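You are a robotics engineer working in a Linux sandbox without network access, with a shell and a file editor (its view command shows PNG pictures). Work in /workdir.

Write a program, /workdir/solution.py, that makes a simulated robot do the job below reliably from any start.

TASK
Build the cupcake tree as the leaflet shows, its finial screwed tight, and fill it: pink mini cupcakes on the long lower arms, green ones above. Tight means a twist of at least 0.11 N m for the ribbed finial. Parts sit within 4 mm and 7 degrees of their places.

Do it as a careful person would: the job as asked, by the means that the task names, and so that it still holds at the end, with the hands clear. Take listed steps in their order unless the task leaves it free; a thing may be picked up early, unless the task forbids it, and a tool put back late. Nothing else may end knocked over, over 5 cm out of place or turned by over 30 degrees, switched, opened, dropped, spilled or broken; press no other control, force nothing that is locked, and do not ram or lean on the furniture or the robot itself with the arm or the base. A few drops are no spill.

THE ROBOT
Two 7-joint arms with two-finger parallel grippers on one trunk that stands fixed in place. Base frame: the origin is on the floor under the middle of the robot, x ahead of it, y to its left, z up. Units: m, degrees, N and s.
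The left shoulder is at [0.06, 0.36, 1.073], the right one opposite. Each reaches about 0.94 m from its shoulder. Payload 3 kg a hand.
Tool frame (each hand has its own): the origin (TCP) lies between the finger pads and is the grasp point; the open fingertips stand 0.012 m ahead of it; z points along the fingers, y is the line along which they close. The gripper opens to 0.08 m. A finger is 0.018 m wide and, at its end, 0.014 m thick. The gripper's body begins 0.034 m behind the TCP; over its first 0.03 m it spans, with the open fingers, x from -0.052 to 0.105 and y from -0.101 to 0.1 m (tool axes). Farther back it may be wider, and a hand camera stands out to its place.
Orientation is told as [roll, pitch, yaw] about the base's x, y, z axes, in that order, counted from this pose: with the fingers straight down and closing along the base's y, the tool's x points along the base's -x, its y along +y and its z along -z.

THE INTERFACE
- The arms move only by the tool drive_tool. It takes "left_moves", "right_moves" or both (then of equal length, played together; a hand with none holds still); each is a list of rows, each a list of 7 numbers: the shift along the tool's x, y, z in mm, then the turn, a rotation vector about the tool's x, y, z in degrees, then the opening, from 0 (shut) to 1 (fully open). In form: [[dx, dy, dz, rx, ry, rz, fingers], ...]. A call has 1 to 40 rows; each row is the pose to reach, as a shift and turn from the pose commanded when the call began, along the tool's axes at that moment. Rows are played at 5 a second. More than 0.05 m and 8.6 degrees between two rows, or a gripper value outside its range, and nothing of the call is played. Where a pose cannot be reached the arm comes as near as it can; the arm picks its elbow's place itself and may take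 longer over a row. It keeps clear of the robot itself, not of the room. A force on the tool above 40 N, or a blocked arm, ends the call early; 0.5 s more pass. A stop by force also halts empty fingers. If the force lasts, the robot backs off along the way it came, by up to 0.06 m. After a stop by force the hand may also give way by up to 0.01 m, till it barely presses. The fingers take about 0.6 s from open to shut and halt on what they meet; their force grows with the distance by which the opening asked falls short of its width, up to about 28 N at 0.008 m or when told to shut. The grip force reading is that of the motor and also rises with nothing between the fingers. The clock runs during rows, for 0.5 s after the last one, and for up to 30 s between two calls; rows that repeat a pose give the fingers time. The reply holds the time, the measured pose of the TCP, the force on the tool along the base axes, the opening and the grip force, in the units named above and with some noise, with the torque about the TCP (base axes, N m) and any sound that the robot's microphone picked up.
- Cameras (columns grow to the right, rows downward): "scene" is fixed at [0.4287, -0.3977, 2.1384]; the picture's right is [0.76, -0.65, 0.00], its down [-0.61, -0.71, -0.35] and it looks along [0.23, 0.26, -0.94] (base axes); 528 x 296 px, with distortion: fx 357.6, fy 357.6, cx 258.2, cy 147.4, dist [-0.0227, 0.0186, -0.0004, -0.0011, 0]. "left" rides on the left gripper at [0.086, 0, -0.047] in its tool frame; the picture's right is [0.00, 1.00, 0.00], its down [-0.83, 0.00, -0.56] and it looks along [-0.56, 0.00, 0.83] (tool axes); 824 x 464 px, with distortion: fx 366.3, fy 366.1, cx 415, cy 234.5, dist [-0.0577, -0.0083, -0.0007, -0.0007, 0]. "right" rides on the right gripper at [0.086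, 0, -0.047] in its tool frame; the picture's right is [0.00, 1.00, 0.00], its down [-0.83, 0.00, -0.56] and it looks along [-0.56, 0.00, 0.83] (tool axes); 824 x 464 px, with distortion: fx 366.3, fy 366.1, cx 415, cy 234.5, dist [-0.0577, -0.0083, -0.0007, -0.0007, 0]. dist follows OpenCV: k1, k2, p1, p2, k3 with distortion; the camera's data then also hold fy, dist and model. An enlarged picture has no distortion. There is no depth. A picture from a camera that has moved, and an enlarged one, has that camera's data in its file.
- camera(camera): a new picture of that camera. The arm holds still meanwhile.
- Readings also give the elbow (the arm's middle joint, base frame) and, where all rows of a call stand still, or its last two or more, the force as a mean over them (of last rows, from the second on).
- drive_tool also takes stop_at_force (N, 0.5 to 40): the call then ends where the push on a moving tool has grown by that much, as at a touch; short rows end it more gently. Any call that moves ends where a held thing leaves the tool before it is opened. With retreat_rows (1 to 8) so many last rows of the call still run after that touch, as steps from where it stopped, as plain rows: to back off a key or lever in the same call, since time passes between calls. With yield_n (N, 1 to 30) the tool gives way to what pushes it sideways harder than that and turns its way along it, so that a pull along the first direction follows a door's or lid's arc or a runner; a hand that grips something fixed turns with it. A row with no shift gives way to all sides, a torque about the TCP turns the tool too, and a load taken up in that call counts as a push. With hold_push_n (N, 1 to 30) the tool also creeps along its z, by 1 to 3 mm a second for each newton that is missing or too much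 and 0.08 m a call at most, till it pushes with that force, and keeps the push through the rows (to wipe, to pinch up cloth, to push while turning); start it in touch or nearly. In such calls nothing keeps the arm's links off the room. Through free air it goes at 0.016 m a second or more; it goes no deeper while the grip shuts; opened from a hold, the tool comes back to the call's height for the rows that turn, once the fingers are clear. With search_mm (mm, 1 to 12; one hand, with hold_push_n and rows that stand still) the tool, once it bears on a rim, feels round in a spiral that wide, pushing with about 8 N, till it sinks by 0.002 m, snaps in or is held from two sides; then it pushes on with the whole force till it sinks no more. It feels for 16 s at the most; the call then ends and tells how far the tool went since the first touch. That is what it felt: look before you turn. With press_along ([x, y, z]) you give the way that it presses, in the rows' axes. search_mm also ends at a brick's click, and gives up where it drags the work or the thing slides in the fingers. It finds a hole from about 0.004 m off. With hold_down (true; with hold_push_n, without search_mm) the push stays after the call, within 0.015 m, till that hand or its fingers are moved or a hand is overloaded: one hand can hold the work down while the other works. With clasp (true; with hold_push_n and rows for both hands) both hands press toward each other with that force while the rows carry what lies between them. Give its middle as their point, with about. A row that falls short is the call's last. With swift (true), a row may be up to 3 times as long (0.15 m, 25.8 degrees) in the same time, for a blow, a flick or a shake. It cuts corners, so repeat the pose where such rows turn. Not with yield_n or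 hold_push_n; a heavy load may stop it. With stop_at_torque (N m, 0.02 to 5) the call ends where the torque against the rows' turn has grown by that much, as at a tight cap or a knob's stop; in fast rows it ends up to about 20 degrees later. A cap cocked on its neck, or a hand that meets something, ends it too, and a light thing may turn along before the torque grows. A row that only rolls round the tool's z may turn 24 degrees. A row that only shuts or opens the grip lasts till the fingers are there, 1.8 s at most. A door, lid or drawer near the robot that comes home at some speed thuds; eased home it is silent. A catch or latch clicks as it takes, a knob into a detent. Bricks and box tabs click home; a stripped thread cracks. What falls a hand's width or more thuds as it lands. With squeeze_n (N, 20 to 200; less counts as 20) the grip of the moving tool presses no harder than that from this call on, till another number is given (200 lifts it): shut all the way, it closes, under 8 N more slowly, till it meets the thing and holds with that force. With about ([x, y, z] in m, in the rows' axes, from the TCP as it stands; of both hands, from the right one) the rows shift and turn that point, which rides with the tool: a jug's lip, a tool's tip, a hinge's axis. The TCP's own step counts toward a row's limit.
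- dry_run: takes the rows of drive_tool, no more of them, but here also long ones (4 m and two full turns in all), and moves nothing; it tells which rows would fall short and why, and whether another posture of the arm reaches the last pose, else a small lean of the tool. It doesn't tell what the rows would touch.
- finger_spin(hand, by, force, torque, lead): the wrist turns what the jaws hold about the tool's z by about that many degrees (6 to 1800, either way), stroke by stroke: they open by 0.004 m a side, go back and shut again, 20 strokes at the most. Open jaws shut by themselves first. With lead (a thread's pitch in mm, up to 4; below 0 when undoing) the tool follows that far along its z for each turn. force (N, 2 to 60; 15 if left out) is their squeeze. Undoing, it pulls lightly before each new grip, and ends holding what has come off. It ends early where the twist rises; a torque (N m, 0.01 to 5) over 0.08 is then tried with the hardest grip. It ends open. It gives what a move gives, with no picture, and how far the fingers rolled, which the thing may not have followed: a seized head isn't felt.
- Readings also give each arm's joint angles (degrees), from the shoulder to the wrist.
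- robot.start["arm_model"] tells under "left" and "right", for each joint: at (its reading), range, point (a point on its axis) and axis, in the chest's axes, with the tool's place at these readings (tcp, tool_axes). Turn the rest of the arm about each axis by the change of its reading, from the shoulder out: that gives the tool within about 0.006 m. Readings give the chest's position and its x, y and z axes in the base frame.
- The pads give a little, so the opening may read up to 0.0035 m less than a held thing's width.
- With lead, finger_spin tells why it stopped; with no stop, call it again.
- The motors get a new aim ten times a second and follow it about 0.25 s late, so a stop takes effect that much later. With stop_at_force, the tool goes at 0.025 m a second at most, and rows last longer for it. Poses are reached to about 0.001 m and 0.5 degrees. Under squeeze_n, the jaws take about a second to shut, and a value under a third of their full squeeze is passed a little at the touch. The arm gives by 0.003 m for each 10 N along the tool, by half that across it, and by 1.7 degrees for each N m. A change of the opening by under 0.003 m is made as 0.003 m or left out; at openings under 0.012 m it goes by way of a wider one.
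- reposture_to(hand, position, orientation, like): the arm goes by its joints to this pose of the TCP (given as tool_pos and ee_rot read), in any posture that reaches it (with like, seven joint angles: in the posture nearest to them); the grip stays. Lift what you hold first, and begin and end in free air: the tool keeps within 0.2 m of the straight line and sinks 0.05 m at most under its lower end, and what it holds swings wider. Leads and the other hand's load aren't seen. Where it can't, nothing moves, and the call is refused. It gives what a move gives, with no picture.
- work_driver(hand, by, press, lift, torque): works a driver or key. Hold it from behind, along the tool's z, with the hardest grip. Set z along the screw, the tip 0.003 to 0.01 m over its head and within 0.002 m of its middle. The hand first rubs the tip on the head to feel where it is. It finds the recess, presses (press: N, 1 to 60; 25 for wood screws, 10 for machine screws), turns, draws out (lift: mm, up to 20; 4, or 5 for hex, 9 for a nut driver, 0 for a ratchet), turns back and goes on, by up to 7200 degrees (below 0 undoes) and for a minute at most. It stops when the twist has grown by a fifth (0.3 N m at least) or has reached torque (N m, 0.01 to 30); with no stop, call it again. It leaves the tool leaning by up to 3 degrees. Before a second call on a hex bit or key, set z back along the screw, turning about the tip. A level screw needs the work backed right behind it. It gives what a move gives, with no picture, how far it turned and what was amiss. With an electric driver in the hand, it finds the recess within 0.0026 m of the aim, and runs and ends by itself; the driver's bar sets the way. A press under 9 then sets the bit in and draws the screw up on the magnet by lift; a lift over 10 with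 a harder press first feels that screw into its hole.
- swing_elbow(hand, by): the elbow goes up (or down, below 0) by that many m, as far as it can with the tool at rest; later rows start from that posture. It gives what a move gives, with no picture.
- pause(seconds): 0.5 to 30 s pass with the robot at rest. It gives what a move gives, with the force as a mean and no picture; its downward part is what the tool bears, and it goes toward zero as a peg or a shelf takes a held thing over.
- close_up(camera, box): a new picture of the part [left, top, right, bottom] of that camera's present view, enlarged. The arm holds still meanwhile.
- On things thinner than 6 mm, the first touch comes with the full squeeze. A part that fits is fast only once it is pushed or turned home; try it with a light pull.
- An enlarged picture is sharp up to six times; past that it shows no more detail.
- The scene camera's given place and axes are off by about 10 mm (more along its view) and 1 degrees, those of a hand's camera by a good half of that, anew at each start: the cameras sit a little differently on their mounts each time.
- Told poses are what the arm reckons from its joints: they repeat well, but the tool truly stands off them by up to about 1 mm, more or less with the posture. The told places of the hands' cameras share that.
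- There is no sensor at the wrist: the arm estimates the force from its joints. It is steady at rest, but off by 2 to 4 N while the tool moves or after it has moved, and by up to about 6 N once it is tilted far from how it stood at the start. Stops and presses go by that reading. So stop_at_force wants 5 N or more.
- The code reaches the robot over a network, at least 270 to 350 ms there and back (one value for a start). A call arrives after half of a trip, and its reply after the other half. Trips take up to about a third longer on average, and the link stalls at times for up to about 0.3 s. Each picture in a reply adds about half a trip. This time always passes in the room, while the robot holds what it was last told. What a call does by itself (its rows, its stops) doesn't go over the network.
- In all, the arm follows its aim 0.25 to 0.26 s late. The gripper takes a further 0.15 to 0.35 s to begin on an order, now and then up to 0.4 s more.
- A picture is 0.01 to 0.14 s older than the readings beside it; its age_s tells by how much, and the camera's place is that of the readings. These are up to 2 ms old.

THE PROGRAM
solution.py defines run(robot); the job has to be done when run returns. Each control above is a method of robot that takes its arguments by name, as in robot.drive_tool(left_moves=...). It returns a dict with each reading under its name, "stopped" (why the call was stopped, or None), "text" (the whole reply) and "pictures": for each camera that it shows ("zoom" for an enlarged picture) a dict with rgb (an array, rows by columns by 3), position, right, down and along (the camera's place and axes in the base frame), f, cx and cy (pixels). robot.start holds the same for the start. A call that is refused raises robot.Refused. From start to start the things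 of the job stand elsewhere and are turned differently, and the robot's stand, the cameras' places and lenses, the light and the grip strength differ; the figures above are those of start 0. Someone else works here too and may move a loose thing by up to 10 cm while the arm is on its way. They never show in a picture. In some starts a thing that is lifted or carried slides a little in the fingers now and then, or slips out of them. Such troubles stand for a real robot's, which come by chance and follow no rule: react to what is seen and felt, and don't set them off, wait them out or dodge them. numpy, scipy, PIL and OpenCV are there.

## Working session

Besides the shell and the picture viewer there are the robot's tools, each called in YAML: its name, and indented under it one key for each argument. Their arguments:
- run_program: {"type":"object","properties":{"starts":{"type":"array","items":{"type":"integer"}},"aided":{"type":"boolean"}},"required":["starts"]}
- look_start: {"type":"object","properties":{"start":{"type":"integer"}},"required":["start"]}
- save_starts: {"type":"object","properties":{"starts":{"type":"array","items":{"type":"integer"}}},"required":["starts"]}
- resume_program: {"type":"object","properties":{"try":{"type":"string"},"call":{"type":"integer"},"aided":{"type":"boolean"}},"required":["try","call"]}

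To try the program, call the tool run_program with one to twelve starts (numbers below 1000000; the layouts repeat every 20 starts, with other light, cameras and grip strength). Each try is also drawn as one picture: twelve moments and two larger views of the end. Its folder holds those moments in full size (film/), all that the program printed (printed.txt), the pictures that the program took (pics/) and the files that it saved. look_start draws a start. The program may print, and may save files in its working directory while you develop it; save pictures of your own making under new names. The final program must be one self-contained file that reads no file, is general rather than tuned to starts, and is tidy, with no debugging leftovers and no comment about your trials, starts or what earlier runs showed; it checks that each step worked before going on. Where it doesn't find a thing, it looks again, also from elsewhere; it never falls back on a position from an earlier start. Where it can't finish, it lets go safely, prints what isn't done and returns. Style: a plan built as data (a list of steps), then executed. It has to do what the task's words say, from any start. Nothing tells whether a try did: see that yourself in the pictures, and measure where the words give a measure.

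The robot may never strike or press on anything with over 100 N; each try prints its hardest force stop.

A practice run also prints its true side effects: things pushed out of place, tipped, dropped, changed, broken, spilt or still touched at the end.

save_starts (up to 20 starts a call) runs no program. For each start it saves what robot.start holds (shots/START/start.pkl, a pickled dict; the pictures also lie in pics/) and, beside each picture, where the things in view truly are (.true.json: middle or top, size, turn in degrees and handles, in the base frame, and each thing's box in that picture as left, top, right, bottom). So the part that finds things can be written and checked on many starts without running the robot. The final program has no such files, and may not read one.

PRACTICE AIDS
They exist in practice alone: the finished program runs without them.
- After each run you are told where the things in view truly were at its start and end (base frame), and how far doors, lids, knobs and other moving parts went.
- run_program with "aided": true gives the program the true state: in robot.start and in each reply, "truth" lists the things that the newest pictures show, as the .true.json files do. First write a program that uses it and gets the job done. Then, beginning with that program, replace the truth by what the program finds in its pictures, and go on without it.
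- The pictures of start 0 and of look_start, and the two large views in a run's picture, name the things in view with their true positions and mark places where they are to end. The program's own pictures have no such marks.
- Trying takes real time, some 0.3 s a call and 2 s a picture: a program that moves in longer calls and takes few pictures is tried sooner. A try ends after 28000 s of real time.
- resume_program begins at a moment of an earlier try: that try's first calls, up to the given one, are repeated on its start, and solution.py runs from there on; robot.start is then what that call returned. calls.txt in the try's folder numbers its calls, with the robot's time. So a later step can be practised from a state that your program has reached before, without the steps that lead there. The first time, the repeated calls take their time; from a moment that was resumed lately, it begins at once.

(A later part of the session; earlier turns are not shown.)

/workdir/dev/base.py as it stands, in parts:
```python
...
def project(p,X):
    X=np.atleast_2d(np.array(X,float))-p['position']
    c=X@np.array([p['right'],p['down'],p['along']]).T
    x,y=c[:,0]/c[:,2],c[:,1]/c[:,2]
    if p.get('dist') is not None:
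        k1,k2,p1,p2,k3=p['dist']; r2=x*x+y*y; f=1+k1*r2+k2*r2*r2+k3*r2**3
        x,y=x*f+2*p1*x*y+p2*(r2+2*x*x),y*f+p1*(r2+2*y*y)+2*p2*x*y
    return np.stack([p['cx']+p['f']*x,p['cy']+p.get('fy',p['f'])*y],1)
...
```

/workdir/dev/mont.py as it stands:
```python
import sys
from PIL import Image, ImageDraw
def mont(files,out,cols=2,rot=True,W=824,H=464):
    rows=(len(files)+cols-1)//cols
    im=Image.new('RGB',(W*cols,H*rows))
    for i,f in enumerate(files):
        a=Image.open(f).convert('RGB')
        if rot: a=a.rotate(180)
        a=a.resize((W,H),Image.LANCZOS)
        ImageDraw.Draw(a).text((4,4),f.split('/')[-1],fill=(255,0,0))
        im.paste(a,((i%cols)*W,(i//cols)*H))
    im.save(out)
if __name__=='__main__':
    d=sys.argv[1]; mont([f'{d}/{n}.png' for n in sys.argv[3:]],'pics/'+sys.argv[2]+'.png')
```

run_program:
  starts: [1,0]
  aided: true

```text
start 1: the program ran to its end; ended at 113 s after 76 calls; force stops 0; side effects: none; picture: runs/006_start1/film.png
truly, at the start (base frame, m): cupcake tree foot middle [0.795, -0.05, 0.77], turned -60.0 degrees; six-sided post middle [0.855, -0.21, 0.858], turned -90.0 degrees; arm hub middle [0.655, -0.19, 0.79], turned -90.0 degrees; long cup arm middle [0.71, 0.322, 0.778], turned 0.0 degrees; pink mini cupcake middle [0.655, -0.272, 0.774], turned -90.0 degrees; long cup arm middle [0.71, 0.214, 0.778], turned 0.0 degrees; pink mini cupcake middle [0.655, -0.347, 0.774], turned -90.0 degrees; long cup arm middle [0.71, 0.106, 0.778], turned 0.0 degrees; pink mini cupcake middle [0.655, -0.422, 0.774], turned -90.0 degrees; arm hub middle [0.743, -0.19, 0.79], turned -90.0 degrees; short cup arm middle [0.69, 0.268, 0.778], turned 0.0 degrees; green mini cupcake middle [0.73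, -0.272, 0.774], turned -90.0 degrees; short cup arm middle [0.69, 0.16, 0.778], turned 0.0 degrees; green mini cupcake middle [0.73, -0.347, 0.774], turned -90.0 degrees; short cup arm middle [0.69, 0.052, 0.778], turned 0.0 degrees; green mini cupcake middle [0.73, -0.422, 0.774], turned -90.0 degrees
truly, at the end (base frame, m): cupcake tree foot middle [0.795, -0.05, 0.77], turned -60.0 degrees; six-sided post middle [0.855, -0.21, 0.858], turned -90.0 degrees; arm hub middle [0.655, -0.19, 0.79], turned -90.0 degrees; long cup arm middle [0.71, 0.322, 0.778], turned 0.0 degrees; pink mini cupcake middle [0.655, -0.272, 0.774], turned -90.0 degrees; long cup arm middle [0.71, 0.214, 0.778], turned 0.0 degrees; pink mini cupcake middle [0.655, -0.347, 0.774], turned -90.0 degrees; long cup arm middle [0.71, 0.106, 0.778], turned 0.0 degrees; pink mini cupcake middle [0.655, -0.422, 0.774], turned -90.0 degrees; arm hub middle [0.743, -0.19, 0.79], turned -90.0 degrees; short cup arm middle [0.69, 0.268, 0.778], turned 0.0 degrees; green mini cupcake middle [0.73, -0.272, 0.774], turned -90.0 degrees; short cup arm middle [0.69, 0.16, 0.778], turned 0.0 degrees; green mini cupcake middle [0.73, -0.347, 0.774], turned -90.0 degrees; short cup arm middle [0.69, 0.052, 0.778], turned 0.0 degrees; green mini cupcake middle [0.73, -0.422, 0.774], turned -90.0 degrees
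, 8.8, 62.4, -7.7, 65.8, 6.1] None
right [0.7699, -0.0405, 0.9086] [0.3, -0.2, -20.1] [22.8, 54.0, 2.3, 59.5, -2.0, 66.2, 45.2] None
right [0.7394, -0.0601, 0.8759] [-0.2, -25.0, 10.2] [23.9, 39.4, -0.6, 99.3, -17.9, 17.7, 29.2] None
right [0.6998, -0.2002, 0.9988] [0.3, -0.1, 0.0] [8.8, 22.9, 5.9, 98.1, -2.3, 58.8, 15.4] None
right [0.7801, -0.2104, 0.9259] [-0.2, -9.8, 0.1] [9.2, 37.0, 3.5, 89.3, -6.2, 44.3, 15.8] None
right [0.7587, -0.2096, 1.0186] [-0.1, -40.3, -0.2] [23.2, 21.0, -13.8, 113.8, -26.5, 7.1, 37.6] None
right [0.7811, -0.272, 1.018] [0.3, -40.0, 39.8] [-43.4, 35.6, 53.6, 108.1, -5.2, 17.5, -39.0] None
right [0.7201, -0.351, 0.9704] [0.0, 0.0, 0.1] [-21.9, 27.4, 26.2, 98.8, -14.0, 57.0, 9.3] None
right [0.7783, -0.3043, 0.8882] [0.0, 0.1, 0.1] [-13.9, 45.0, 24.0, 82.9, -20.2, 56.6, 15.0] None
right [0.7922, -0.3282, 0.8876] [0.0, 0.2, 59.9] [-20.6, 49.7, 32.1, 78.2, -28.1, 60.1, -43.5] None
right [0.786, -0.3578, 0.8564] [-0.1, -25.1, 70.0] [-41.5, 56.9, 47.4, 89.3, -19.8, 42.3, -67.7] None
right [0.7196, -0.401, 0.9492] [-0.2, -0.1, 0.0] [-26.3, 29.1, 26.2, 99.8, -15.5, 54.6, 6.0] None
right [0.6708, -0.4213, 0.896] [0.3, 19.7, 0.4] [-26.1, 37.0, 25.3, 92.9, -16.3, 73.9, 4.3] None
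right [0.6277, -0.4223, 0.8921] [0.0, 0.3, -0.1] [-33.3, 20.8, 27.4, 122.2, -14.7, 40.4, 3.9] None
right [0.6466, -0.4732, 0.8423] [-0.2, -35.0, 79.9] [-71.6, 52.2, 56.5, 113.2, -11.1, 42.5, -95.9] None
right [0.4998, -0.3501, 1.0503] [-0.3, -0.2, -0.1] [-69.9, -42.5, 63.6, 137.9, 40.0, 69.4, -30.0] None
left [0.7626, -0.0299, 0.9238] [-0.1, 0.0, -29.9] [26.8, 66.6, 6.2, 34.6, -5.7, 79.0, 0.4] None
left [0.7635, -0.0302, 0.9281] [-0.1, -0.1, -29.9] [27.6, 72.8, 6.0, 22.6, -5.6, 84.6, 0.0] None
left [0.7386, -0.0172, 0.8917] [-0.1, -20.0, -29.7] [25.5, 43.9, 4.2, 86.9, -4.5, 29.4, 1.8] None
left [0.7787, -0.0144, 0.9226] [0.5, -1.4, -67.3] [24.7, 71.9, 10.3, 25.6, -9.4, 81.5, -38.2] None
left [0.7346, -0.0606, 0.9157] [-0.1, -10.2, 10.2] [35.7, 51.9, -4.0, 64.3, -4.6, 56.4, 45.9] None
left [0.6848, 0.2138, 0.9099] [-0.1, -0.1, -0.5] [14.6, 26.8, -1.5, 106.2, 1.0, 46.8, 12.0] None
left [0.7255, 0.2138, 0.9097] [0.2, 20.1, 0.2] [11.5, 47.0, -0.3, 69.0, 4.0, 83.8, 10.3] None
left [0.71, 0.2411, 0.9078] [0.2, 0.1, -90.1] [-1.9, 30.7, 13.8, 101.1, -9.5, 49.1, -73.9] None
left [0.7359, 0.2136, 0.9079] [0.0, -0.1, -179.8] [-11.7, 39.1, 29.2, 91.7, -22.0, 55.1, -155.0] None
left [0.7111, 0.2417, 0.908] [-0.1, 0.0, -89.9] [-2.3, 31.0, 14.2, 100.7, -9.5, 49.5, -73.7] None

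start 0: the program ran to its end; ended at 110 s after 76 calls; force stops 0; side effects: none; picture: runs/006_start0/film.png
truly, at the start (base frame, m): cupcake tree foot middle [0.795, -0.05, 0.77], turned -60.0 degrees; six-sided post middle [0.855, -0.21, 0.858], turned -90.0 degrees; arm hub middle [0.655, -0.19, 0.79], turned -90.0 degrees; long cup arm middle [0.71, 0.322, 0.778], turned 0.0 degrees; pink mini cupcake middle [0.655, -0.272, 0.774], turned -90.0 degrees; long cup arm middle [0.71, 0.214, 0.778], turned 0.0 degrees; pink mini cupcake middle [0.655, -0.347, 0.774], turned -90.0 degrees; long cup arm middle [0.71, 0.106, 0.778], turned 0.0 degrees; pink mini cupcake middle [0.655, -0.422, 0.774], turned -90.0 degrees; arm hub middle [0.743, -0.19, 0.79], turned -90.0 degrees; short cup arm middle [0.69, 0.268, 0.778], turned 0.0 degrees; green mini cupcake middle [0.73, -0.272, 0.774], turned -90.0 degrees; short cup arm middle [0.69, 0.16, 0.778], turned 0.0 degrees; green mini cupcake middle [0.73, -0.347, 0.774], turned -90.0 degrees; short cup arm middle [0.69, 0.052, 0.778], turned 0.0 degrees; green mini cupcake middle [0.73, -0.422, 0.774], turned -90.0 degrees
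truly, at the end (base frame, m): cupcake tree foot middle [0.795, -0.05, 0.77], turned -60.0 degrees; six-sided post middle [0.855, -0.21, 0.858], turned -90.0 degrees; arm hub middle [0.655, -0.19, 0.79], turned -90.0 degrees; long cup arm middle [0.71, 0.322, 0.778], turned 0.0 degrees; pink mini cupcake middle [0.655, -0.272, 0.774], turned -90.0 degrees; long cup arm middle [0.71, 0.214, 0.778], turned 0.0 degrees; pink mini cupcake middle [0.655, -0.347, 0.774], turned -90.0 degrees; long cup arm middle [0.71, 0.106, 0.778], turned 0.0 degrees; pink mini cupcake middle [0.655, -0.422, 0.774], turned -90.0 degrees; arm hub middle [0.743, -0.19, 0.79], turned -90.0 degrees; short cup arm middle [0.69, 0.268, 0.778], turned 0.0 degrees; green mini cupcake middle [0.73, -0.272, 0.774], turned -90.0 degrees; short cup arm middle [0.69, 0.16, 0.778], turned 0.0 degrees; green mini cupcake middle [0.73, -0.347, 0.774], turned -90.0 degrees; short cup arm middle [0.69, 0.052, 0.778], turned 0.0 degrees; green mini cupcake middle [0.73, -0.422, 0.774], turned -90.0 degrees
9.8, 61.9, -8.1, 66.0, 6.0] None
right [0.7695, -0.0415, 0.9078] [0.1, -0.1, -20.3] [22.4, 54.1, 3.1, 59.5, -2.7, 66.3, 45.6] None
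right [0.7392, -0.0593, 0.8763] [-0.1, -25.4, 10.5] [23.3, 39.4, 0.0, 99.4, -18.9, 17.3, 29.7] None
right [0.6999, -0.1998, 0.9995] [0.1, -0.2, -0.4] [8.2, 23.0, 6.7, 97.9, -3.0, 59.1, 16.3] None
right [0.7809, -0.2104, 0.9258] [-0.4, -9.3, 0.2] [8.6, 37.5, 4.3, 88.4, -6.8, 45.4, 16.0] None
right [0.7579, -0.2096, 1.0177] [0.5, -40.4, -0.4] [22.1, 20.9, -12.7, 114.1, -26.6, 6.4, 37.4] None
right [0.781, -0.2724, 1.0188] [-0.1, -39.7, 40.4] [-44.5, 36.5, 54.9, 108.0, -8.5, 18.0, -36.9] None
right [0.7196, -0.3494, 0.9701] [0.0, -0.1, -0.5] [-23.8, 27.7, 28.4, 99.1, -15.3, 56.9, 10.7] None
right [0.7781, -0.3045, 0.888] [0.0, 0.2, 0.2] [-14.2, 45.1, 24.3, 82.9, -20.4, 56.6, 15.0] None
right [0.792, -0.3293, 0.8877] [-0.1, -0.3, 60.1] [-22.3, 50.2, 34.3, 78.6, -29.8, 60.0, -42.9] None
right [0.7855, -0.3564, 0.8562] [0.1, -24.8, 69.9] [-41.3, 56.9, 47.3, 89.2, -20.1, 42.5, -67.2] None
right [0.7194, -0.4016, 0.9496] [0.1, 0.0, -0.2] [-27.9, 29.5, 27.9, 99.6, -16.3, 54.9, 6.6] None
right [0.6713, -0.4223, 0.8952] [0.1, 20.1, 0.5] [-25.7, 37.3, 24.9, 92.3, -16.4, 74.5, 4.1] None
right [0.6278, -0.422, 0.893] [-0.2, 0.0, -0.2] [-33.0, 20.6, 27.1, 122.4, -14.8, 40.0, 4.3] None
right [0.6462, -0.4728, 0.8426] [-0.3, -35.1, 80.3] [-72.7, 53.5, 57.7, 113.1, -13.3, 42.9, -94.7] None
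right [0.5004, -0.3498, 1.0496] [-0.1, -0.3, -0.5] [-133.3, 23.5, 137.0, 140.0, -18.7, 58.8, 16.6] None
left [0.7617, -0.0315, 0.9252] [0.0, 0.1, -30.0] [27.4, 67.3, 5.3, 32.9, -5.0, 80.0, 0.3] None
left [0.7634, -0.0324, 0.9278] [0.0, -0.2, -30.0] [27.7, 70.2, 5.1, 27.3, -4.8, 82.4, 0.1] None
left [0.7385, -0.0168, 0.8926] [0.4, -20.1, -30.0] [24.2, 43.8, 5.7, 87.1, -7.2, 29.4, 3.3] None
left [0.7779, -0.0137, 0.9219] [0.2, -1.7, -67.3] [23.1, 68.5, 12.7, 32.3, -11.1, 78.5, -37.6] None
left [0.7356, -0.0611, 0.9155] [0.2, -10.2, 10.3] [37.9, 52.5, -7.4, 63.5, -1.6, 57.0, 44.8] None
left [0.6838, 0.2141, 0.908] [-0.2, 0.1, -0.3] [17.7, 26.9, -4.9, 106.3, 3.4, 47.0, 10.6] None
left [0.7257, 0.2138, 0.9106] [0.0, 20.0, -0.1] [13.5, 46.9, -3.4, 69.1, 6.1, 83.8, 9.0] None
left [0.7106, 0.2404, 0.9082] [0.0, 0.2, -90.2] [0.9, 30.5, 10.7, 101.0, -7.4, 49.2, -75.2] None
left [0.7362, 0.215, 0.9075] [-0.2, -0.2, -179.9] [-9.6, 38.5, 26.4, 91.7, -19.9, 54.8, -156.4] None
left [0.7098, 0.2407, 0.9082] [-0.2, -0.3, -89.4] [0.0, 30.6, 11.6, 100.9, -7.3, 49.4, -74.6] None
```

```bash
cd /workdir; cat > dev/vis.py <<'E'
import numpy as np, cv2, pickle
from scipy.spatial.transform import Rotation as Rot
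from scipy.optimize import least_squares
R0=np.diag([-1.,1.,-1.])
def rot(roll=0,pitch=0,yaw=0): return Rot.from_euler('xyz',[roll,pitch,yaw],degrees=True).as_matrix()@R0
def Rz(a): return Rot.from_euler('z',a,degrees=True).as_matrix()
class View:
    def __init__(s,p,fix=np.zeros(6),rd=None):
        s.p=p; s.rd=rd
        s.img=cv2.GaussianBlur(p['rgb'].astype(np.float32),(0,0),1.0)
        A=np.array([p['right'],p['down'],p['along']]).T
        u,_,vt=np.linalg.svd(A); s.R0=u@vt; s.c0=np.array(p['position'],float)
        s.set(fix)
    def set(s,fix):
        s.c=s.c0+s.R0@fix[:3]; s.R=s.R0@Rot.from_rotvec(fix[3:6]).as_matrix()
    def project(s,X):
        p=s.p; c=(np.asarray(X)-s.c)@s.R
        x,y=c[...,0]/c[...,2],c[...,1]/c[...,2]
        if p.get('dist') is not None:
            k1,k2,p1,p2,k3=p['dist']; r2=x*x+y*y; f=1+k1*r2+k2*r2*r2+k3*r2**3
            x,y=x*f+2*p1*x*y+p2*(r2+2*x*x),y*f+p1*(r2+2*y*y)+2*p2*x*y
        return np.stack([p['cx']+p['f']*x,p['cy']+p.get('fy',p['f'])*y],-1)
    def ray(s,uv):
        p=s.p; uv=np.atleast_2d(np.array(uv,float))
        K=np.array([[p['f'],0,p['cx']],[0,p.get('fy',p['f']),p['cy']],[0,0,1]])
        n=cv2.undistortPoints(uv[:,None],K,np.array(p['dist']) if p.get('dist') is not None else None)[:,0]
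        d=np.c_[n,np.ones(len(n))]@s.R.T
        return d/np.linalg.norm(d,axis=1,keepdims=True)
    def onplane(s,uv,z):
        d=s.ray(uv); return s.c+d*((z-s.c[2])/d[:,2])[:,None]
    def edges(s,P,T,reach):
        a=s.project(P); t=s.project(P+1e-4*T)-a; t/=np.linalg.norm(t,axis=1,keepdims=True)+1e-12
        n=np.c_[-t[:,1],t[:,0]]
        k=np.arange(-reach-2,reach+3)
        prof=0
        for o in(-3,-1.5,0,1.5,3):
            q=(a[:,None]+n[:,None]*k[None,:,None]+o*t[:,None]).astype(np.float32)
            prof=prof+cv2.remap(s.img,q[...,0],q[...,1],cv2.INTER_LINEAR,borderMode=cv2.BORDER_REPLICATE)/5
        g=np.linalg.norm(prof[:,2:]-prof[:,:-2],axis=2)/2
        k=k[1:-1]; w=g*np.exp(-0.5*(k/reach)**2); i=np.argmax(w[:,1:-1],1)+1; r=np.arange(len(P))
        l,m,h=g[r,i-1],g[r,i],g[r,i+1]
        off=k[i]+np.clip(0.5*(l-h)/np.minimum(l-2*m+h,-1e-6),-1,1)
        H,W=s.img.shape[:2]
        ok=(m>1.5)&(m>=l)&(m>=h)&(a[:,0]>4)&(a[:,0]<W-5)&(a[:,1]>4)&(a[:,1]<H-5)
        return a+n*off[:,None],n,ok
def load(path,fix=np.zeros(6)):
    p,rd=pickle.load(open(path,'rb')); return View(p,fix,rd)
def ring(r,z,c=(0,0),n=72,a0=0,a1=360):
    a=np.radians(a0+(a1-a0)*(np.arange(n)+.5)/n)
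    return np.c_[c[0]+r*np.cos(a),c[1]+r*np.sin(a),np.full(n,z)],np.c_[-np.sin(a),np.cos(a),0*a]
def seg(a,b,n=6,m=0.15):
    a,b=np.array(a,float),np.array(b,float); t=np.linspace(m,1-m,n)[:,None]
    return a+(b-a)*t,np.tile((b-a)/np.linalg.norm(b-a),(n,1))
def join(*L): return np.vstack([l[0] for l in L]),np.vstack([l[1] for l in L])
def ngon(k,af,z,c=(0,0),a0=0,n=6):
    r=af/2/np.cos(np.pi/k); A=np.radians(a0)+np.pi/k+2*np.pi*np.arange(k+1)/k
    V=np.c_[c[0]+r*np.cos(A),c[1]+r*np.sin(A),np.full(k+1,z)]
    return join(*[seg(V[i],V[i+1],n) for i in range(k)])
def place(m,pos,R): return m[0]@R.T+pos,m[1]@R.T
def fit(views,model,x0,reaches=(20,10,5,3),prior=None,xs=None):
    """model(x,i,view)->(P,T), may set the view's fix"""
    x=np.array(x0,float)
    for re in reaches:
        obs=[v.edges(*model(x,i,v),re) for i,v in enumerate(views)]
        def res(x):
            out=[]
            for i,(v,(q,n,ok)) in enumerate(zip(views,obs)):
                P,T=model(x,i,v); out.append((np.sum((v.project(P)-q)*n,1))[ok])
            if prior: out.append(prior(x))
            return np.concatenate(out)
        s=least_squares(res,x,loss='cauchy',f_scale=max(0.7,re/5),x_scale=xs if xs is not None else 'jac',max_nfev=30); x=s.x
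    return x,s.fun
def shift_search(v,P,T,rad=90):
    a=v.project(P); t=v.project(P+1e-4*T)-a; t/=np.linalg.norm(t,axis=1,keepdims=True); n=np.c_[-t[:,1],t[:,0]]
    im=cv2.GaussianBlur(v.img,(0,0),2); gx=cv2.Sobel(im,-1,1,0)/8; gy=cv2.Sobel(im,-1,0,1)/8
    H,W=im.shape[:2]; k=np.arange(-rad,rad+1,3); S=np.zeros((len(k),len(k)))
    for (u,w),nn in zip(np.round(a).astype(int),n):
        ix=np.ix_(np.clip(w+k,0,H-1),np.clip(u+k,0,W-1))
        S+=np.minimum(np.linalg.norm(gx[ix]*nn[0]+gy[ix]*nn[1],axis=2),6)
    j,i=np.unravel_index(S.argmax(),S.shape); return np.array([k[i],k[j]]),S.max()/len(a)
def draw(v,P,name=None,col=(255,0,0)):
    im=v.p['rgb'].copy()
    for u,w in v.project(P):
        if abs(u)<2000 and abs(w)<2000: cv2.circle(im,(int(u*16),int(w*16)),20,col,-1,cv2.LINE_AA,4)
    if name: cv2.imwrite(name,im[...,::-1])
    return im
def hubtop(R=0.029,af=0.0162,pr=0.021,pw=0.0088):
    return join(ring(R,0),ngon(6,af,0),*[ngon(4,pw,0,(pr*np.cos(np.radians(a)),pr*np.sin(np.radians(a))),a,5) for a in(0,120,240)])
E
cat > dev/c1.py <<'E'
from vis import *
np.set_printoptions(precision=3,suppress=True,linewidth=160)
for run in('006_start1','006_start0'):
    V=[load(f'../runs/{run}/rh{i}.pkl') for i in range(10)]
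    X=np.array([0.655,-0.19,0.83]); poses=[]
    for v in V:
        P,T=place(hubtop(),X,Rz(-90)); sh,sc=shift_search(v,P,T,120)
        c=v.onplane(v.project(X)+sh,0.83)[0]
        def m(x,i,v): return place(hubtop(0.029,*x[6:9]),x[:3],Rot.from_rotvec(x[3:6]).as_matrix()@Rz(-90))
        x,r=fit([v],m,[*c,0,0,0,0.0162,0.021,0.0088],(12,6,3))
        print(sc.round(1),(x[:3]-X)*1000,np.degrees(x[3:6]),x[6:]*1000,len(r),np.median(abs(r)).round(2),v.p['f'])
        Rm=Rot.from_rotvec(x[3:6]).as_matrix()
        poses.append((v.R0.T@(x[:3]-v.c0),v.R0.T@Rm))
    def res(y,idx,w=0.05):
        out=[]
        for i in idx:
            v=V[i]; v.set(y[:6]); pc,Rc=poses[i]
            out+=[(v.c+v.R@pc-y[6:9])*1000,Rot.from_matrix(v.R@Rc@Rot.from_rotvec(y[9:12]).as_matrix().T).as_rotvec()*1000*w]
        return np.concatenate(out)
    for idx in (range(10),range(7),[0,1,2,3,5,6]):
        s=least_squares(res,[0]*6+[*X]+[0]*3,args=(idx,),x_scale='jac')
        print('fix',s.x[:3]*1000,np.degrees(s.x[3:6]),'pos',(s.x[6:9]-X)*1000,np.degrees(s.x[9:]))
        if len(idx)==10:
            r=res(s.x,range(10)).reshape(-1,6); r[:,3:]*=0.0573/0.05; print(r); np.save(f'../runs/{run}/fixR.npy',s.x[:6])
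    v=V[0]; print('mount',rot(*v.rd['right_ee_rot']).T@(v.c0-v.rd['right_tool_pos']))
    M=[(rot(*v.rd['right_ee_rot']).T@(v.c0-v.rd['right_tool_pos']),rot(*v.rd['right_ee_rot']).T@v.R0) for v in V]
    print(np.array([m[0] for m in M])*1000); print(Rot.from_matrix([m[1] for m in M]).as_euler('zyx',degrees=True))
E
cd dev; python3 c1.py
```

```text
4.2 [ 2.538  3.009 -8.755] [ 0.228 -0.587 -0.213] [16.654 21.061  8.451] 162 0.08 1358.8
4.1 [ 2.01   2.677 -9.189] [ 0.231 -0.6   -0.208] [16.631 21.063  8.443] 162 0.06 988.9
4.0 [ 3.236  3.394 -9.663] [ 0.278 -0.397 -0.175] [16.646 21.051  8.437] 167 0.07 1687.0
3.6 [-1.049  2.892 -9.729] [ 0.244 -0.352 -0.288] [16.63  21.047  8.422] 162 0.08 1218.0
4.7 [-3.519  2.713 -1.236] [ 0.222 -0.536 -0.073] [15.701 19.88   7.967] 100 0.08 1207.7
3.9 [ 3.98  -0.949 -9.842] [-0.357 -0.476 -0.159] [16.657 21.055  8.436] 158 0.07 1216.5
3.9 [-3.14   1.986 -9.37 ] [ 0.481 -0.03  -0.218] [16.626 21.048  8.425] 167 0.07 1207.7
3.7 [-3.911 -1.457 -9.533] [ 0.115  0.434 -0.239] [16.624 21.052  8.418] 165 0.06 1209.2
3.8 [-1.303 -3.658 -9.339] [-0.312  0.553 -0.248] [16.65  21.062  8.424] 166 0.07 1227.0
3.9 [-3.739  2.18  -9.123] [ 0.417  0.26  -0.228] [16.628 21.037  8.386] 166 0.07 1209.2
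fix [-2.545  1.186 -1.354] [ 0.687 -0.249 -0.177] pos [-0.688 -0.57  -7.926] [-0.109  0.079 -0.18 ]
[[ 1.334  0.12  -0.421  0.033  0.021 -0.027]
 [ 1.455  0.072 -0.704  0.036  0.008 -0.022]
 [ 1.083  0.057 -1.013  0.079  0.209  0.008]
 [-1.75   0.073 -0.724  0.066  0.254  0.005]
 [-4.513 -0.035  6.887  0.037  0.073  0.033]
 [ 0.888 -0.582 -1.376  0.197  0.051  0.027]
 [-0.289 -0.47  -0.606 -0.155 -0.031  0.022]
 [ 0.486 -0.563 -0.774 -0.222 -0.247  0.001]
 [ 0.982  0.283 -0.609  0.092 -0.216 -0.007]
 [ 0.325  1.045 -0.659 -0.162 -0.123 -0.04 ]]
fix [-3.192  0.23  -0.266] [ 0.927 -0.32  -0.123] pos [-1.742 -1.473 -9.427] [-0.094  0.367 -0.256]
fix [-2.738  4.86  -9.044] [ 0.553 -0.246 -0.134] pos [-0.334 -0.609 -0.103] [-0.047  0.052 -0.213]
mount [ 0.086 -0.    -0.047]
[[ 86.065  -0.132 -47.1  ]
 [ 85.783   0.25  -47.15 ]
 [ 85.55   -0.1   -48.149]
 [ 84.92   -0.11  -46.258]
 [ 85.855   0.085 -47.576]
 [ 85.878   0.205 -46.85 ]
 [ 85.528   0.592 -47.607]
 [ 86.087   0.104 -47.743]
 [ 85.959  -0.166 -47.394]
 [ 85.998  -0.567 -47.601]]
[[ 90.131 -34.375   0.069]
 [ 90.106 -34.295   0.119]
 [ 90.054 -34.213   0.069]
 [ 90.206 -33.983   0.163]
 [ 90.047 -34.2     0.114]
 [ 89.894 -34.287  -0.026]
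 [ 90.364 -34.228   0.164]
 [ 90.277 -34.194   0.067]
 [ 90.274 -34.288   0.017]
 [ 89.979 -34.2    -0.051]]
5.6 [ 2.92  -2.863 -1.744] [ 0.114  0.098 -0.001] [16.569 21.046  8.386] 162 0.09 1347.9
5.5 [ 2.856 -2.823 -1.539] [0.121 0.067 0.016] [16.56  21.039  8.373] 161 0.09 988.9
5.9 [ 2.753 -2.561 -1.415] [0.207 0.176 0.003] [16.582 21.048  8.384] 164 0.08 1687.0
5.8 [ 2.035 -2.694 -2.505] [ 0.388  0.205 -0.018] [16.554 21.043  8.382] 164 0.1 1207.7
5.9 [ 3.168 -2.806 -0.604] [ 0.062 -0.035  0.056] [16.515 21.036  8.369] 164 0.09 1207.7
5.8 [-1.533 -4.08  -1.662] [-0.026  0.026  0.022] [16.582 21.036  8.375] 159 0.07 1216.5
5.6 [ 3.466  1.485 -1.856] [0.15 0.19 0.03] [16.56  21.035  8.355] 164 0.08 1207.7
5.5 [ 0.645  4.321 -1.918] [ 0.011  0.259 -0.036] [16.553 21.038  8.355] 165 0.08 1207.7
5.4 [-3.514  3.025 -1.895] [-0.06   0.174 -0.032] [16.58  21.049  8.362] 168 0.08 1218.0
5.6 [ 2.493  3.497 -1.423] [0.177 0.245 0.031] [16.567 21.015  8.34 ] 166 0.09 1207.7
fix [ 3.554 -1.776 -3.217] [ 0.015 -0.187  0.086] pos [-0.506  0.21   0.163] [ 0.066  0.122 -0.161]
[[ 0.109 -0.178 -0.26  -0.059 -0.009 -0.017]
 [ 0.05  -0.    -0.058 -0.051 -0.041  0.   ]
 [-0.095  0.056  0.055  0.036  0.069 -0.014]
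 [-0.016  0.07  -0.004  0.163  0.097  0.012]
 [ 0.041 -0.058 -0.025 -0.061 -0.142  0.019]
 [-0.1    0.061 -0.185 -0.133  0.003  0.007]
 [-0.08   0.166  0.178  0.003 -0.042  0.035]
 [ 0.079  0.045  0.113 -0.001  0.012 -0.03 ]
 [-0.018 -0.133  0.141  0.009  0.035 -0.027]
 [ 0.03  -0.029  0.045  0.095  0.017  0.015]]
fix [ 3.68  -1.88  -3.338] [-0.018 -0.205  0.099] pos [-0.568  0.287  0.223] [ 0.044  0.085 -0.174]
fix [ 3.534 -1.898 -3.322] [-0.019 -0.162  0.048] pos [-0.569  0.292  0.203] [ 0.062  0.108 -0.111]
mount [ 0.086 -0.    -0.047]
[[ 85.749  -0.033 -47.252]
 [ 85.9     0.3   -47.5  ]
 [ 85.854   0.233 -47.15 ]
 [ 85.949  -0.177 -47.054]
 [ 85.351   0.168 -48.13 ]
 [ 85.679  -0.336 -47.25 ]
 [ 85.134   0.523 -47.742]
 [ 85.372  -0.246 -47.801]
 [ 85.872   0.366 -47.611]
 [ 85.855   0.082 -47.35 ]]
[[ 90.271 -34.301   0.07 ]
 [ 90.137 -34.195   0.044]
 [ 90.193 -34.143   0.124]
 [ 90.189 -34.146   0.107]
 [ 90.128 -34.045   0.145]
 [ 89.899 -34.147   0.029]
 [ 90.283 -34.171   0.041]
 [ 90.132 -34.22    0.009]
 [ 90.435 -34.287   0.171]
 [ 89.944 -34.205  -0.121]]
```

```bash
cd /workdir/dev; sed -i 's/for idx in (range(10),range(7),\[0,1,2,3,5,6\]):/for idx in ([0,1,2,3,5,6,7,8,9],[0,1,2,3,5,6]):/; s/if len(idx)==10:/if len(idx)==9:/' c1.py; sed -i '/mount/d; /M=\[/d; /for m in M/d' c1.py; python3 c1.py | grep -A10 fix | head -30; python3 - <<'E'
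from vis import *
np.set_printoptions(precision=3,suppress=True,linewidth=160)
for h in('left','right'):
    M=[]
    for s in range(20):
        d=pickle.load(open(f'../shots/{s}/start.pkl','rb')); v=View(d['pictures'][h]); am=d['arm_model'][h]
        R=rot(*d[h+'_ee_rot']); M.append((R.T@(v.c0-d[h+'_tool_pos']),R.T@v.R0))
    P=np.array([m[0] for m in M])*1000; print(P.mean(0),P.std(0)); E=Rot.from_matrix([m[1] for m in M]); print(E.mean().as_matrix().T.round(5), E.as_euler('zyx',degrees=True).mean(0),E.as_euler('zyx',degrees=True).std(0))
E
cd ..; python3 dev/mont.py runs/006_start1 m1 rp0 rt0 rn2 rc2 rc0 rfingz la2 la3
```

```text
fix [-2.591  4.844 -9.267] [ 0.516 -0.248 -0.137] pos [-0.354 -0.464  0.196] [-0.069  0.009 -0.218]
[[ 0.104 -0.005  0.397  0.016 -0.079 -0.021]
 [ 0.062 -0.074  0.076  0.019 -0.092 -0.016]
 [ 0.041 -0.034 -0.284  0.063  0.11   0.014]
 [ 0.089 -0.092 -0.16   0.038  0.154  0.004]
 [-8.078 -0.138  7.103  0.027 -0.028  0.046]
 [ 0.058  0.114 -0.592  0.021  0.016  0.032]
 [-0.276 -0.038  0.201 -0.038 -0.029  0.024]
 [-0.123 -0.1    0.034 -0.123 -0.076  0.003]
 [-0.001  0.235  0.206  0.036  0.026 -0.005]
 [ 0.045 -0.007  0.122 -0.031 -0.029 -0.035]]
fix [-2.738  4.86  -9.044] [ 0.553 -0.246 -0.134] pos [-0.334 -0.609 -0.103] [-0.047  0.052 -0.213]
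5.6 [ 2.92  -2.863 -1.744] [ 0.114  0.098 -0.001] [16.569 21.046  8.386] 162 0.09 1347.9
5.5 [ 2.856 -2.823 -1.539] [0.121 0.067 0.016] [16.56  21.039  8.373] 161 0.09 988.9
5.9 [ 2.753 -2.561 -1.415] [0.207 0.176 0.003] [16.582 21.048  8.384] 164 0.08 1687.0
5.8 [ 2.035 -2.694 -2.505] [ 0.388  0.205 -0.018] [16.554 21.043  8.382] 164 0.1 1207.7
5.9 [ 3.168 -2.806 -0.604] [ 0.062 -0.035  0.056] [16.515 21.036  8.369] 164 0.09 1207.7
5.8 [-1.533 -4.08  -1.662] [-0.026  0.026  0.022] [16.582 21.036  8.375] 159 0.07 1216.5
5.6 [ 3.466  1.485 -1.856] [0.15 0.19 0.03] [16.56  21.035  8.355] 164 0.08 1207.7
5.5 [ 0.645  4.321 -1.918] [ 0.011  0.259 -0.036] [16.553 21.038  8.355] 165 0.08 1207.7
5.4 [-3.514  3.025 -1.895] [-0.06   0.174 -0.032] [16.58  21.049  8.362] 168 0.08 1218.0
5.6 [ 2.493  3.497 -1.423] [0.177 0.245 0.031] [16.567 21.015  8.34 ] 166 0.09 1207.7
fix [ 3.445 -1.839 -3.137] [ 0.009 -0.155  0.04 ] pos [-0.506  0.214  0.076] [ 0.075  0.138 -0.106]
[[ 0.122 -0.174 -0.262 -0.068 -0.031 -0.014]
 [ 0.058 -0.01  -0.061 -0.06  -0.062  0.003]
 [-0.073  0.032  0.051  0.026  0.047 -0.011]
 [-0.035  0.062 -0.005  0.173  0.075  0.011]
 [ 0.076 -0.065 -0.022 -0.085 -0.164  0.02 ]
 [-0.099  0.045 -0.188 -0.147 -0.016  0.01 ]
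 [-0.078  0.157  0.175  0.004 -0.051  0.037]
[ 85.533  -0.075 -47.598] [0.511 0.612 0.147]
[[ 0.     1.    -0.   ]
 [-0.827 -0.    -0.562]
 [-0.562  0.     0.827]] [ 89.993 -34.214  -0.03 ] [0.071 0.054 0.067]
[ 85.783   0.016 -47.643] [0.26  0.195 0.112]
[[ 0.     1.    -0.   ]
 [-0.827 -0.    -0.562]
 [-0.562  0.     0.827]] [ 89.996 -34.21   -0.019] [0.085 0.048 0.084]
```

View /workdir/pics/m1.png

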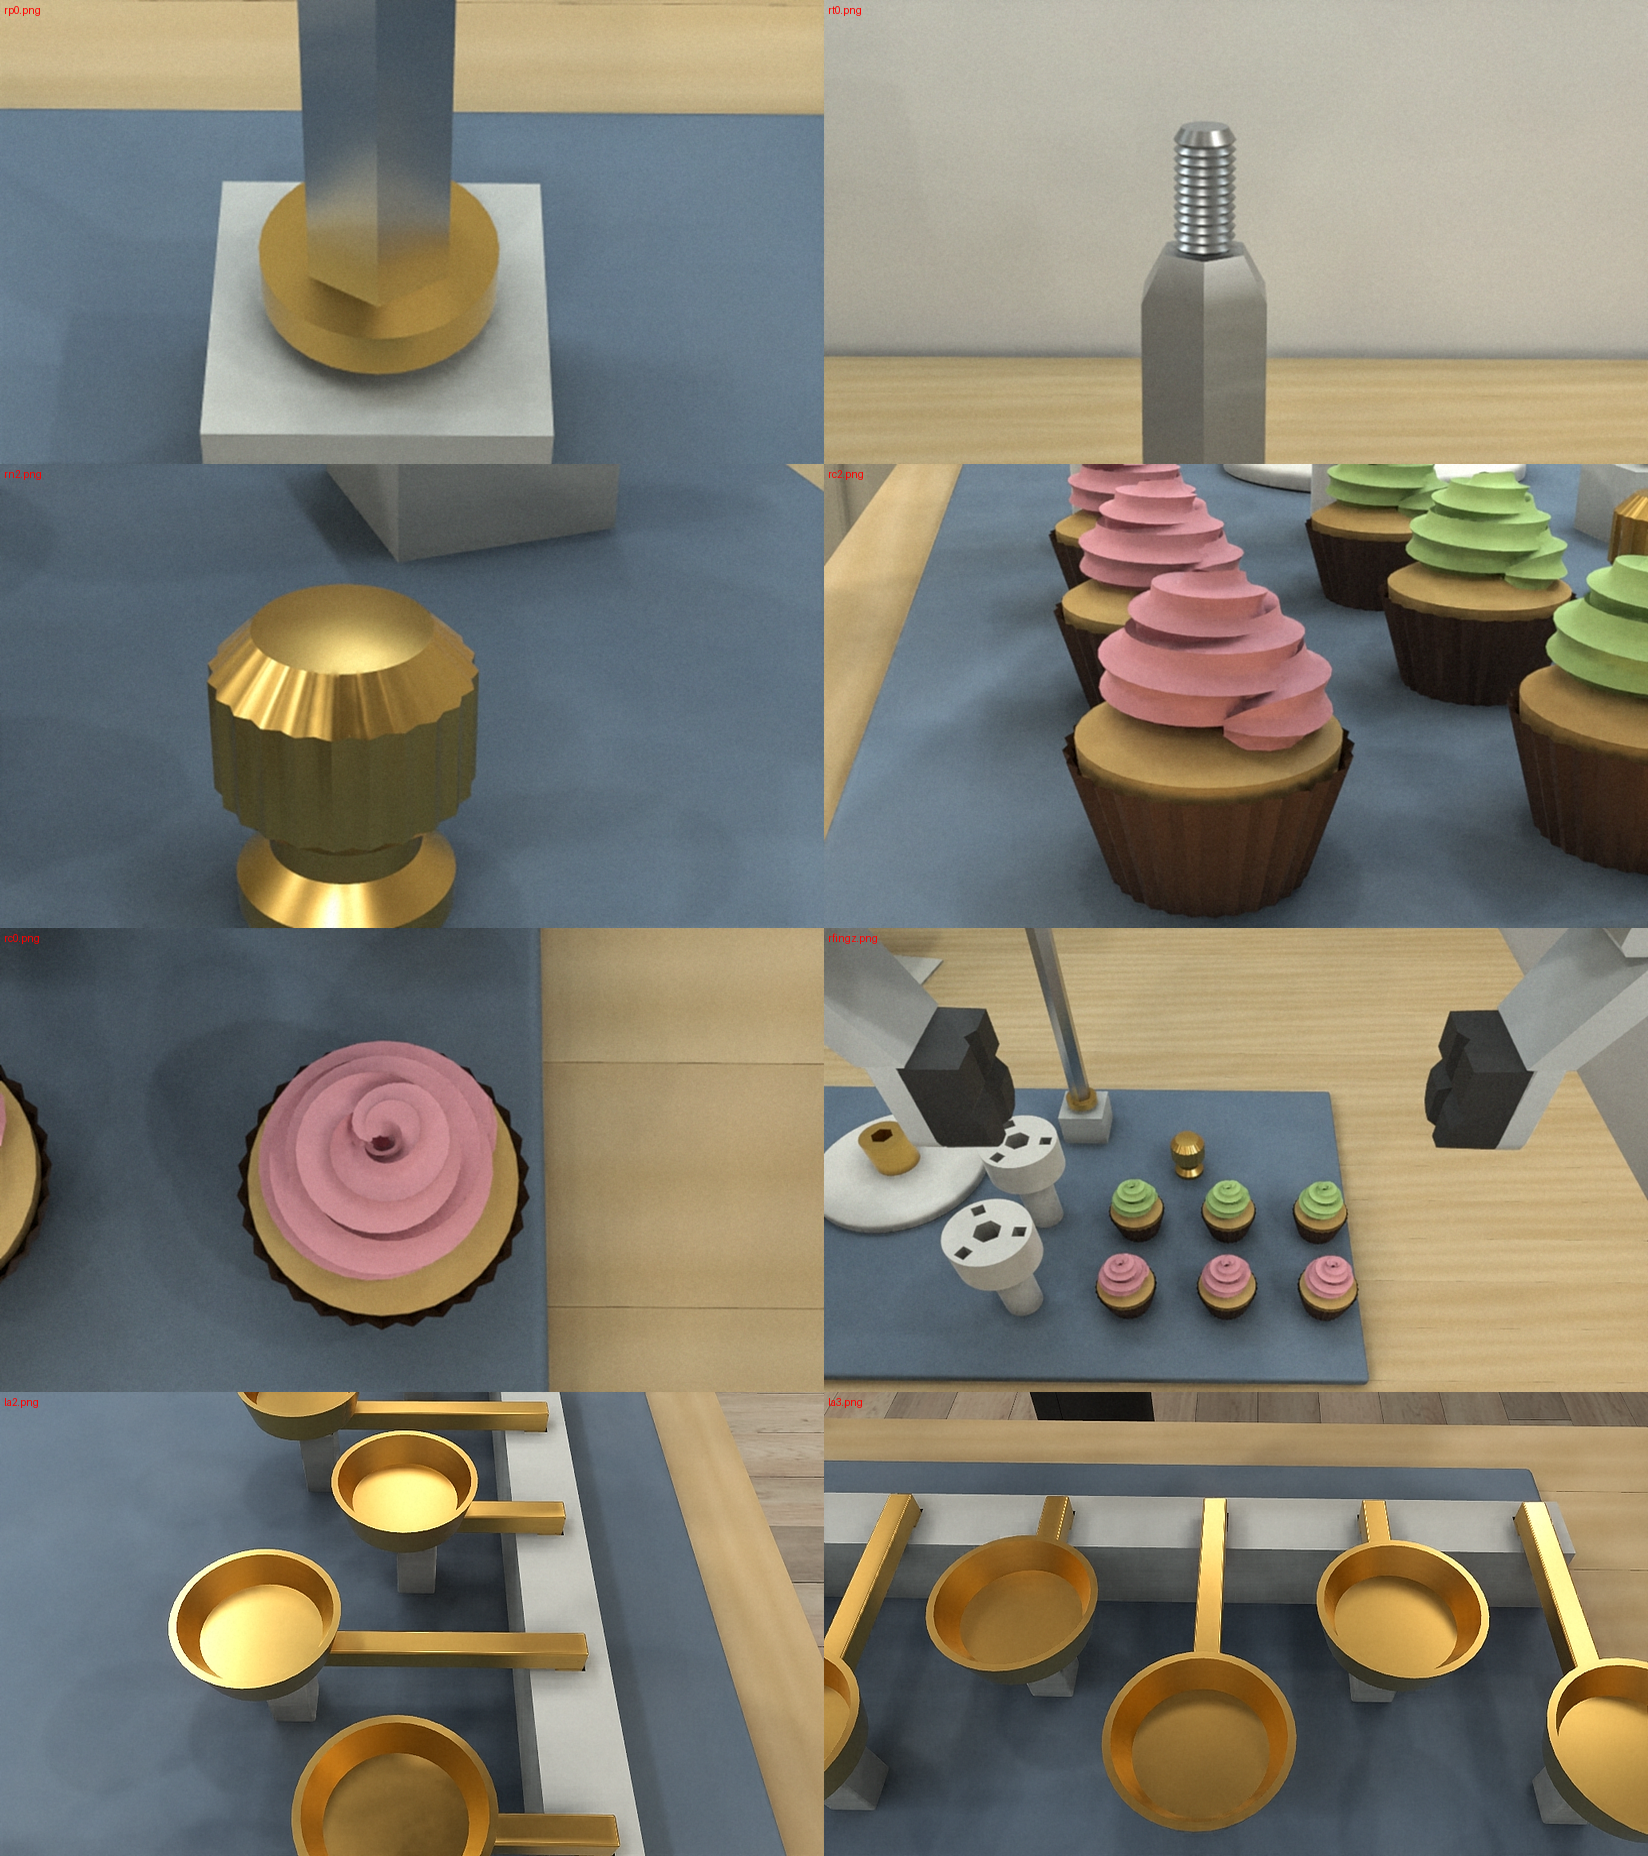

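```bash
cd /workdir/dev; cat > c2.py <<'E'
from vis import *
np.set_printoptions(precision=2,suppress=True,linewidth=160)
d='../runs/006_start1/'; fix=np.load(d+'fixR.npy')
def px(v,u,w,col,row):
    H,W=v.img.shape[:2]; return [W-1-(u-824*col)*W/824,H-1-(w-464*row)*H/464]
def side(v,uv,ax):
    dd=v.ray(uv)[0]; h=dd[:2]/np.linalg.norm(dd[:2]); t=np.dot(ax-v.c[:2],h)/np.linalg.norm(dd[:2]); X=v.c+t*dd
    return np.array([np.linalg.norm(X[:2]-ax)*1000,X[2]*1000-750])
def near(v,uv,ax,r):
    dd=v.ray(uv)[0]; h=dd[:2]/np.linalg.norm(dd[:2]); t=(np.dot(ax-v.c[:2],h)-r)/np.linalg.norm(dd[:2]); return (v.c+t*dd)[2]*1000-750
off=np.array([-0.35,-0.46,0.2])/1000
ax=np.array([0.855,-0.21])+off[:2]
v=load(d+'rp0.pkl',fix)
print('collar',side(v,px(v,259,248,0,0),ax),side(v,px(v,499,248,0,0),ax),near(v,px(v,380,339,0,0),ax,.014),near(v,px(v,380,374,0,0),ax,.014),'hex',side(v,px(v,303,150,0,0),ax),side(v,px(v,452,150,0,0),ax))
v=load(d+'rt0.pkl',fix)
for n,q in dict(tipL=(1181,126),tipR=(1228,126),thL=(1174,148),thR=(1236,148),shL=(1166,247),shR=(1244,247),tapL=(1142,300),tapR=(1267,300)).items(): print(n,side(v,px(v,*q,1,0),ax))
# finial
V=[load(d+f'rn{i}.pkl',fix) for i in range(3)]
v=V[2]; c=v.onplane(px(v,345,629,0,1),0.782)[0]; print(c)
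for z in (0.780,0.782,0.784,0.786):
    c=v.onplane(px(v,345,629,0,1),z)[0]
    x,r=fit(V,lambda x,i,v:ring(x[3],x[2],x[:2]),[*c,0.008],(20,10,5,3)); print('fin top',x*1000,np.median(abs(r)),len(r))
ax=x[:2]
for n,q in dict(a=(208,682),b=(479,682),c=(214,790),d=(476,790),e=(270,845),f=(421,845),g=(237,870),h=(456,870),i=(240,905)).items(): print(n,side(v,px(v,*q,0,1),ax))
print(near(v,px(v,340,740,0,1),ax,.0115),near(v,px(v,340,852,0,1),ax,.0115))
ax=np.array([0.655,-0.422])+off[:2]; v=load(d+'rc2.pkl',fix)
for n,q in dict(rimL=(1063,748),rimR=(1354,748),botL=(1112,878),botR=(1305,878),cakeL=(1074,745),cakeR=(1343,745),frL=(1099,680),frR=(1333,680),top=(1190,578)).items(): print(n,side(v,px(v,*q,1,1),ax))
print(near(v,px(v,1208,788,1,1),ax,.02),near(v,px(v,1208,805,1,1),ax,.022),near(v,px(v,1208,913,1,1),ax,.016))
V=[load(d+f'rf{i}.pkl',fix) for i in range(3)]
x,r=fit(V,lambda x,i,v:place(join(ring(x[4],0),ngon(6,x[5],0)),x[:3],Rz(x[3])),[0.795,-0.05,0.79,0,0.018,0.0166]); print('boss',x*1000,np.median(abs(r)),len(r))
v=load(d+'rfingz.pkl',fix)
print('mat',v.onplane([px(v,1329,1092,1,2),px(v,1368,1382,1,2),px(v,830,1376,1,2)],0.75)*1000, v.onplane([px(v,1186,1140,1,2)],0.782)*1000)
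E
python3 c2.py
```

```text
collar [13.64 39.02] [14.3  38.89] 37.82002429151066 31.769729326784727 hex [ 8.09 53.95] [ 8.49 53.87]
tipL [  2.83 212.26]
tipR [  3.13 212.28]
thL [  3.72 209.43]
thR [  4.16 209.46]
shL [  4.79 196.41]
shR [  5.3  196.44]
tapL [  7.95 189.31]
tapR [  8.37 189.34]
[ 0.8  -0.3   0.78]
fin top [ 803.21 -300.02  778.36    7.59] 0.7700193253782448 77
fin top [ 802.31 -303.62  780.81    7.67] 0.8402649152851286 100
fin top [ 801.04 -306.29  782.93    8.8 ] 0.9355074386306521 89
fin top [ 799.27 -310.2   786.1    10.66] 1.0296653739607122 89
a [14.86 30.68]
b [15.12 30.05]
c [15.03 16.43]
d [15.16 15.65]
e [8.96 7.82]
f [8.88 7.29]
g [12.99  4.72]
h [13.09  3.95]
i [12.89 -0.52]
29.34760351892578 14.811818587910011
rimL [22.9  22.53]
rimR [22.69 22.22]
botL [16.22 -1.38]
botR [15.7  -1.77]
cakeL [21.2  22.81]
cakeR [20.96 22.53]
frL [16.92 33.03]
frR [19.   33.07]
top [ 2.84 48.38]
23.707204232648678 22.087937615739975 0.9473872852898921
boss [795.41 -50.24 789.37 -90.08  19.14  16.64] 0.3081422411655992 216
mat [[ 916.88 -452.09  750.  ]
 [ 587.68 -449.85  750.  ]
 [ 589.76  -67.91  750.  ]] [[ 802.82 -311.41  782.  ]]
```

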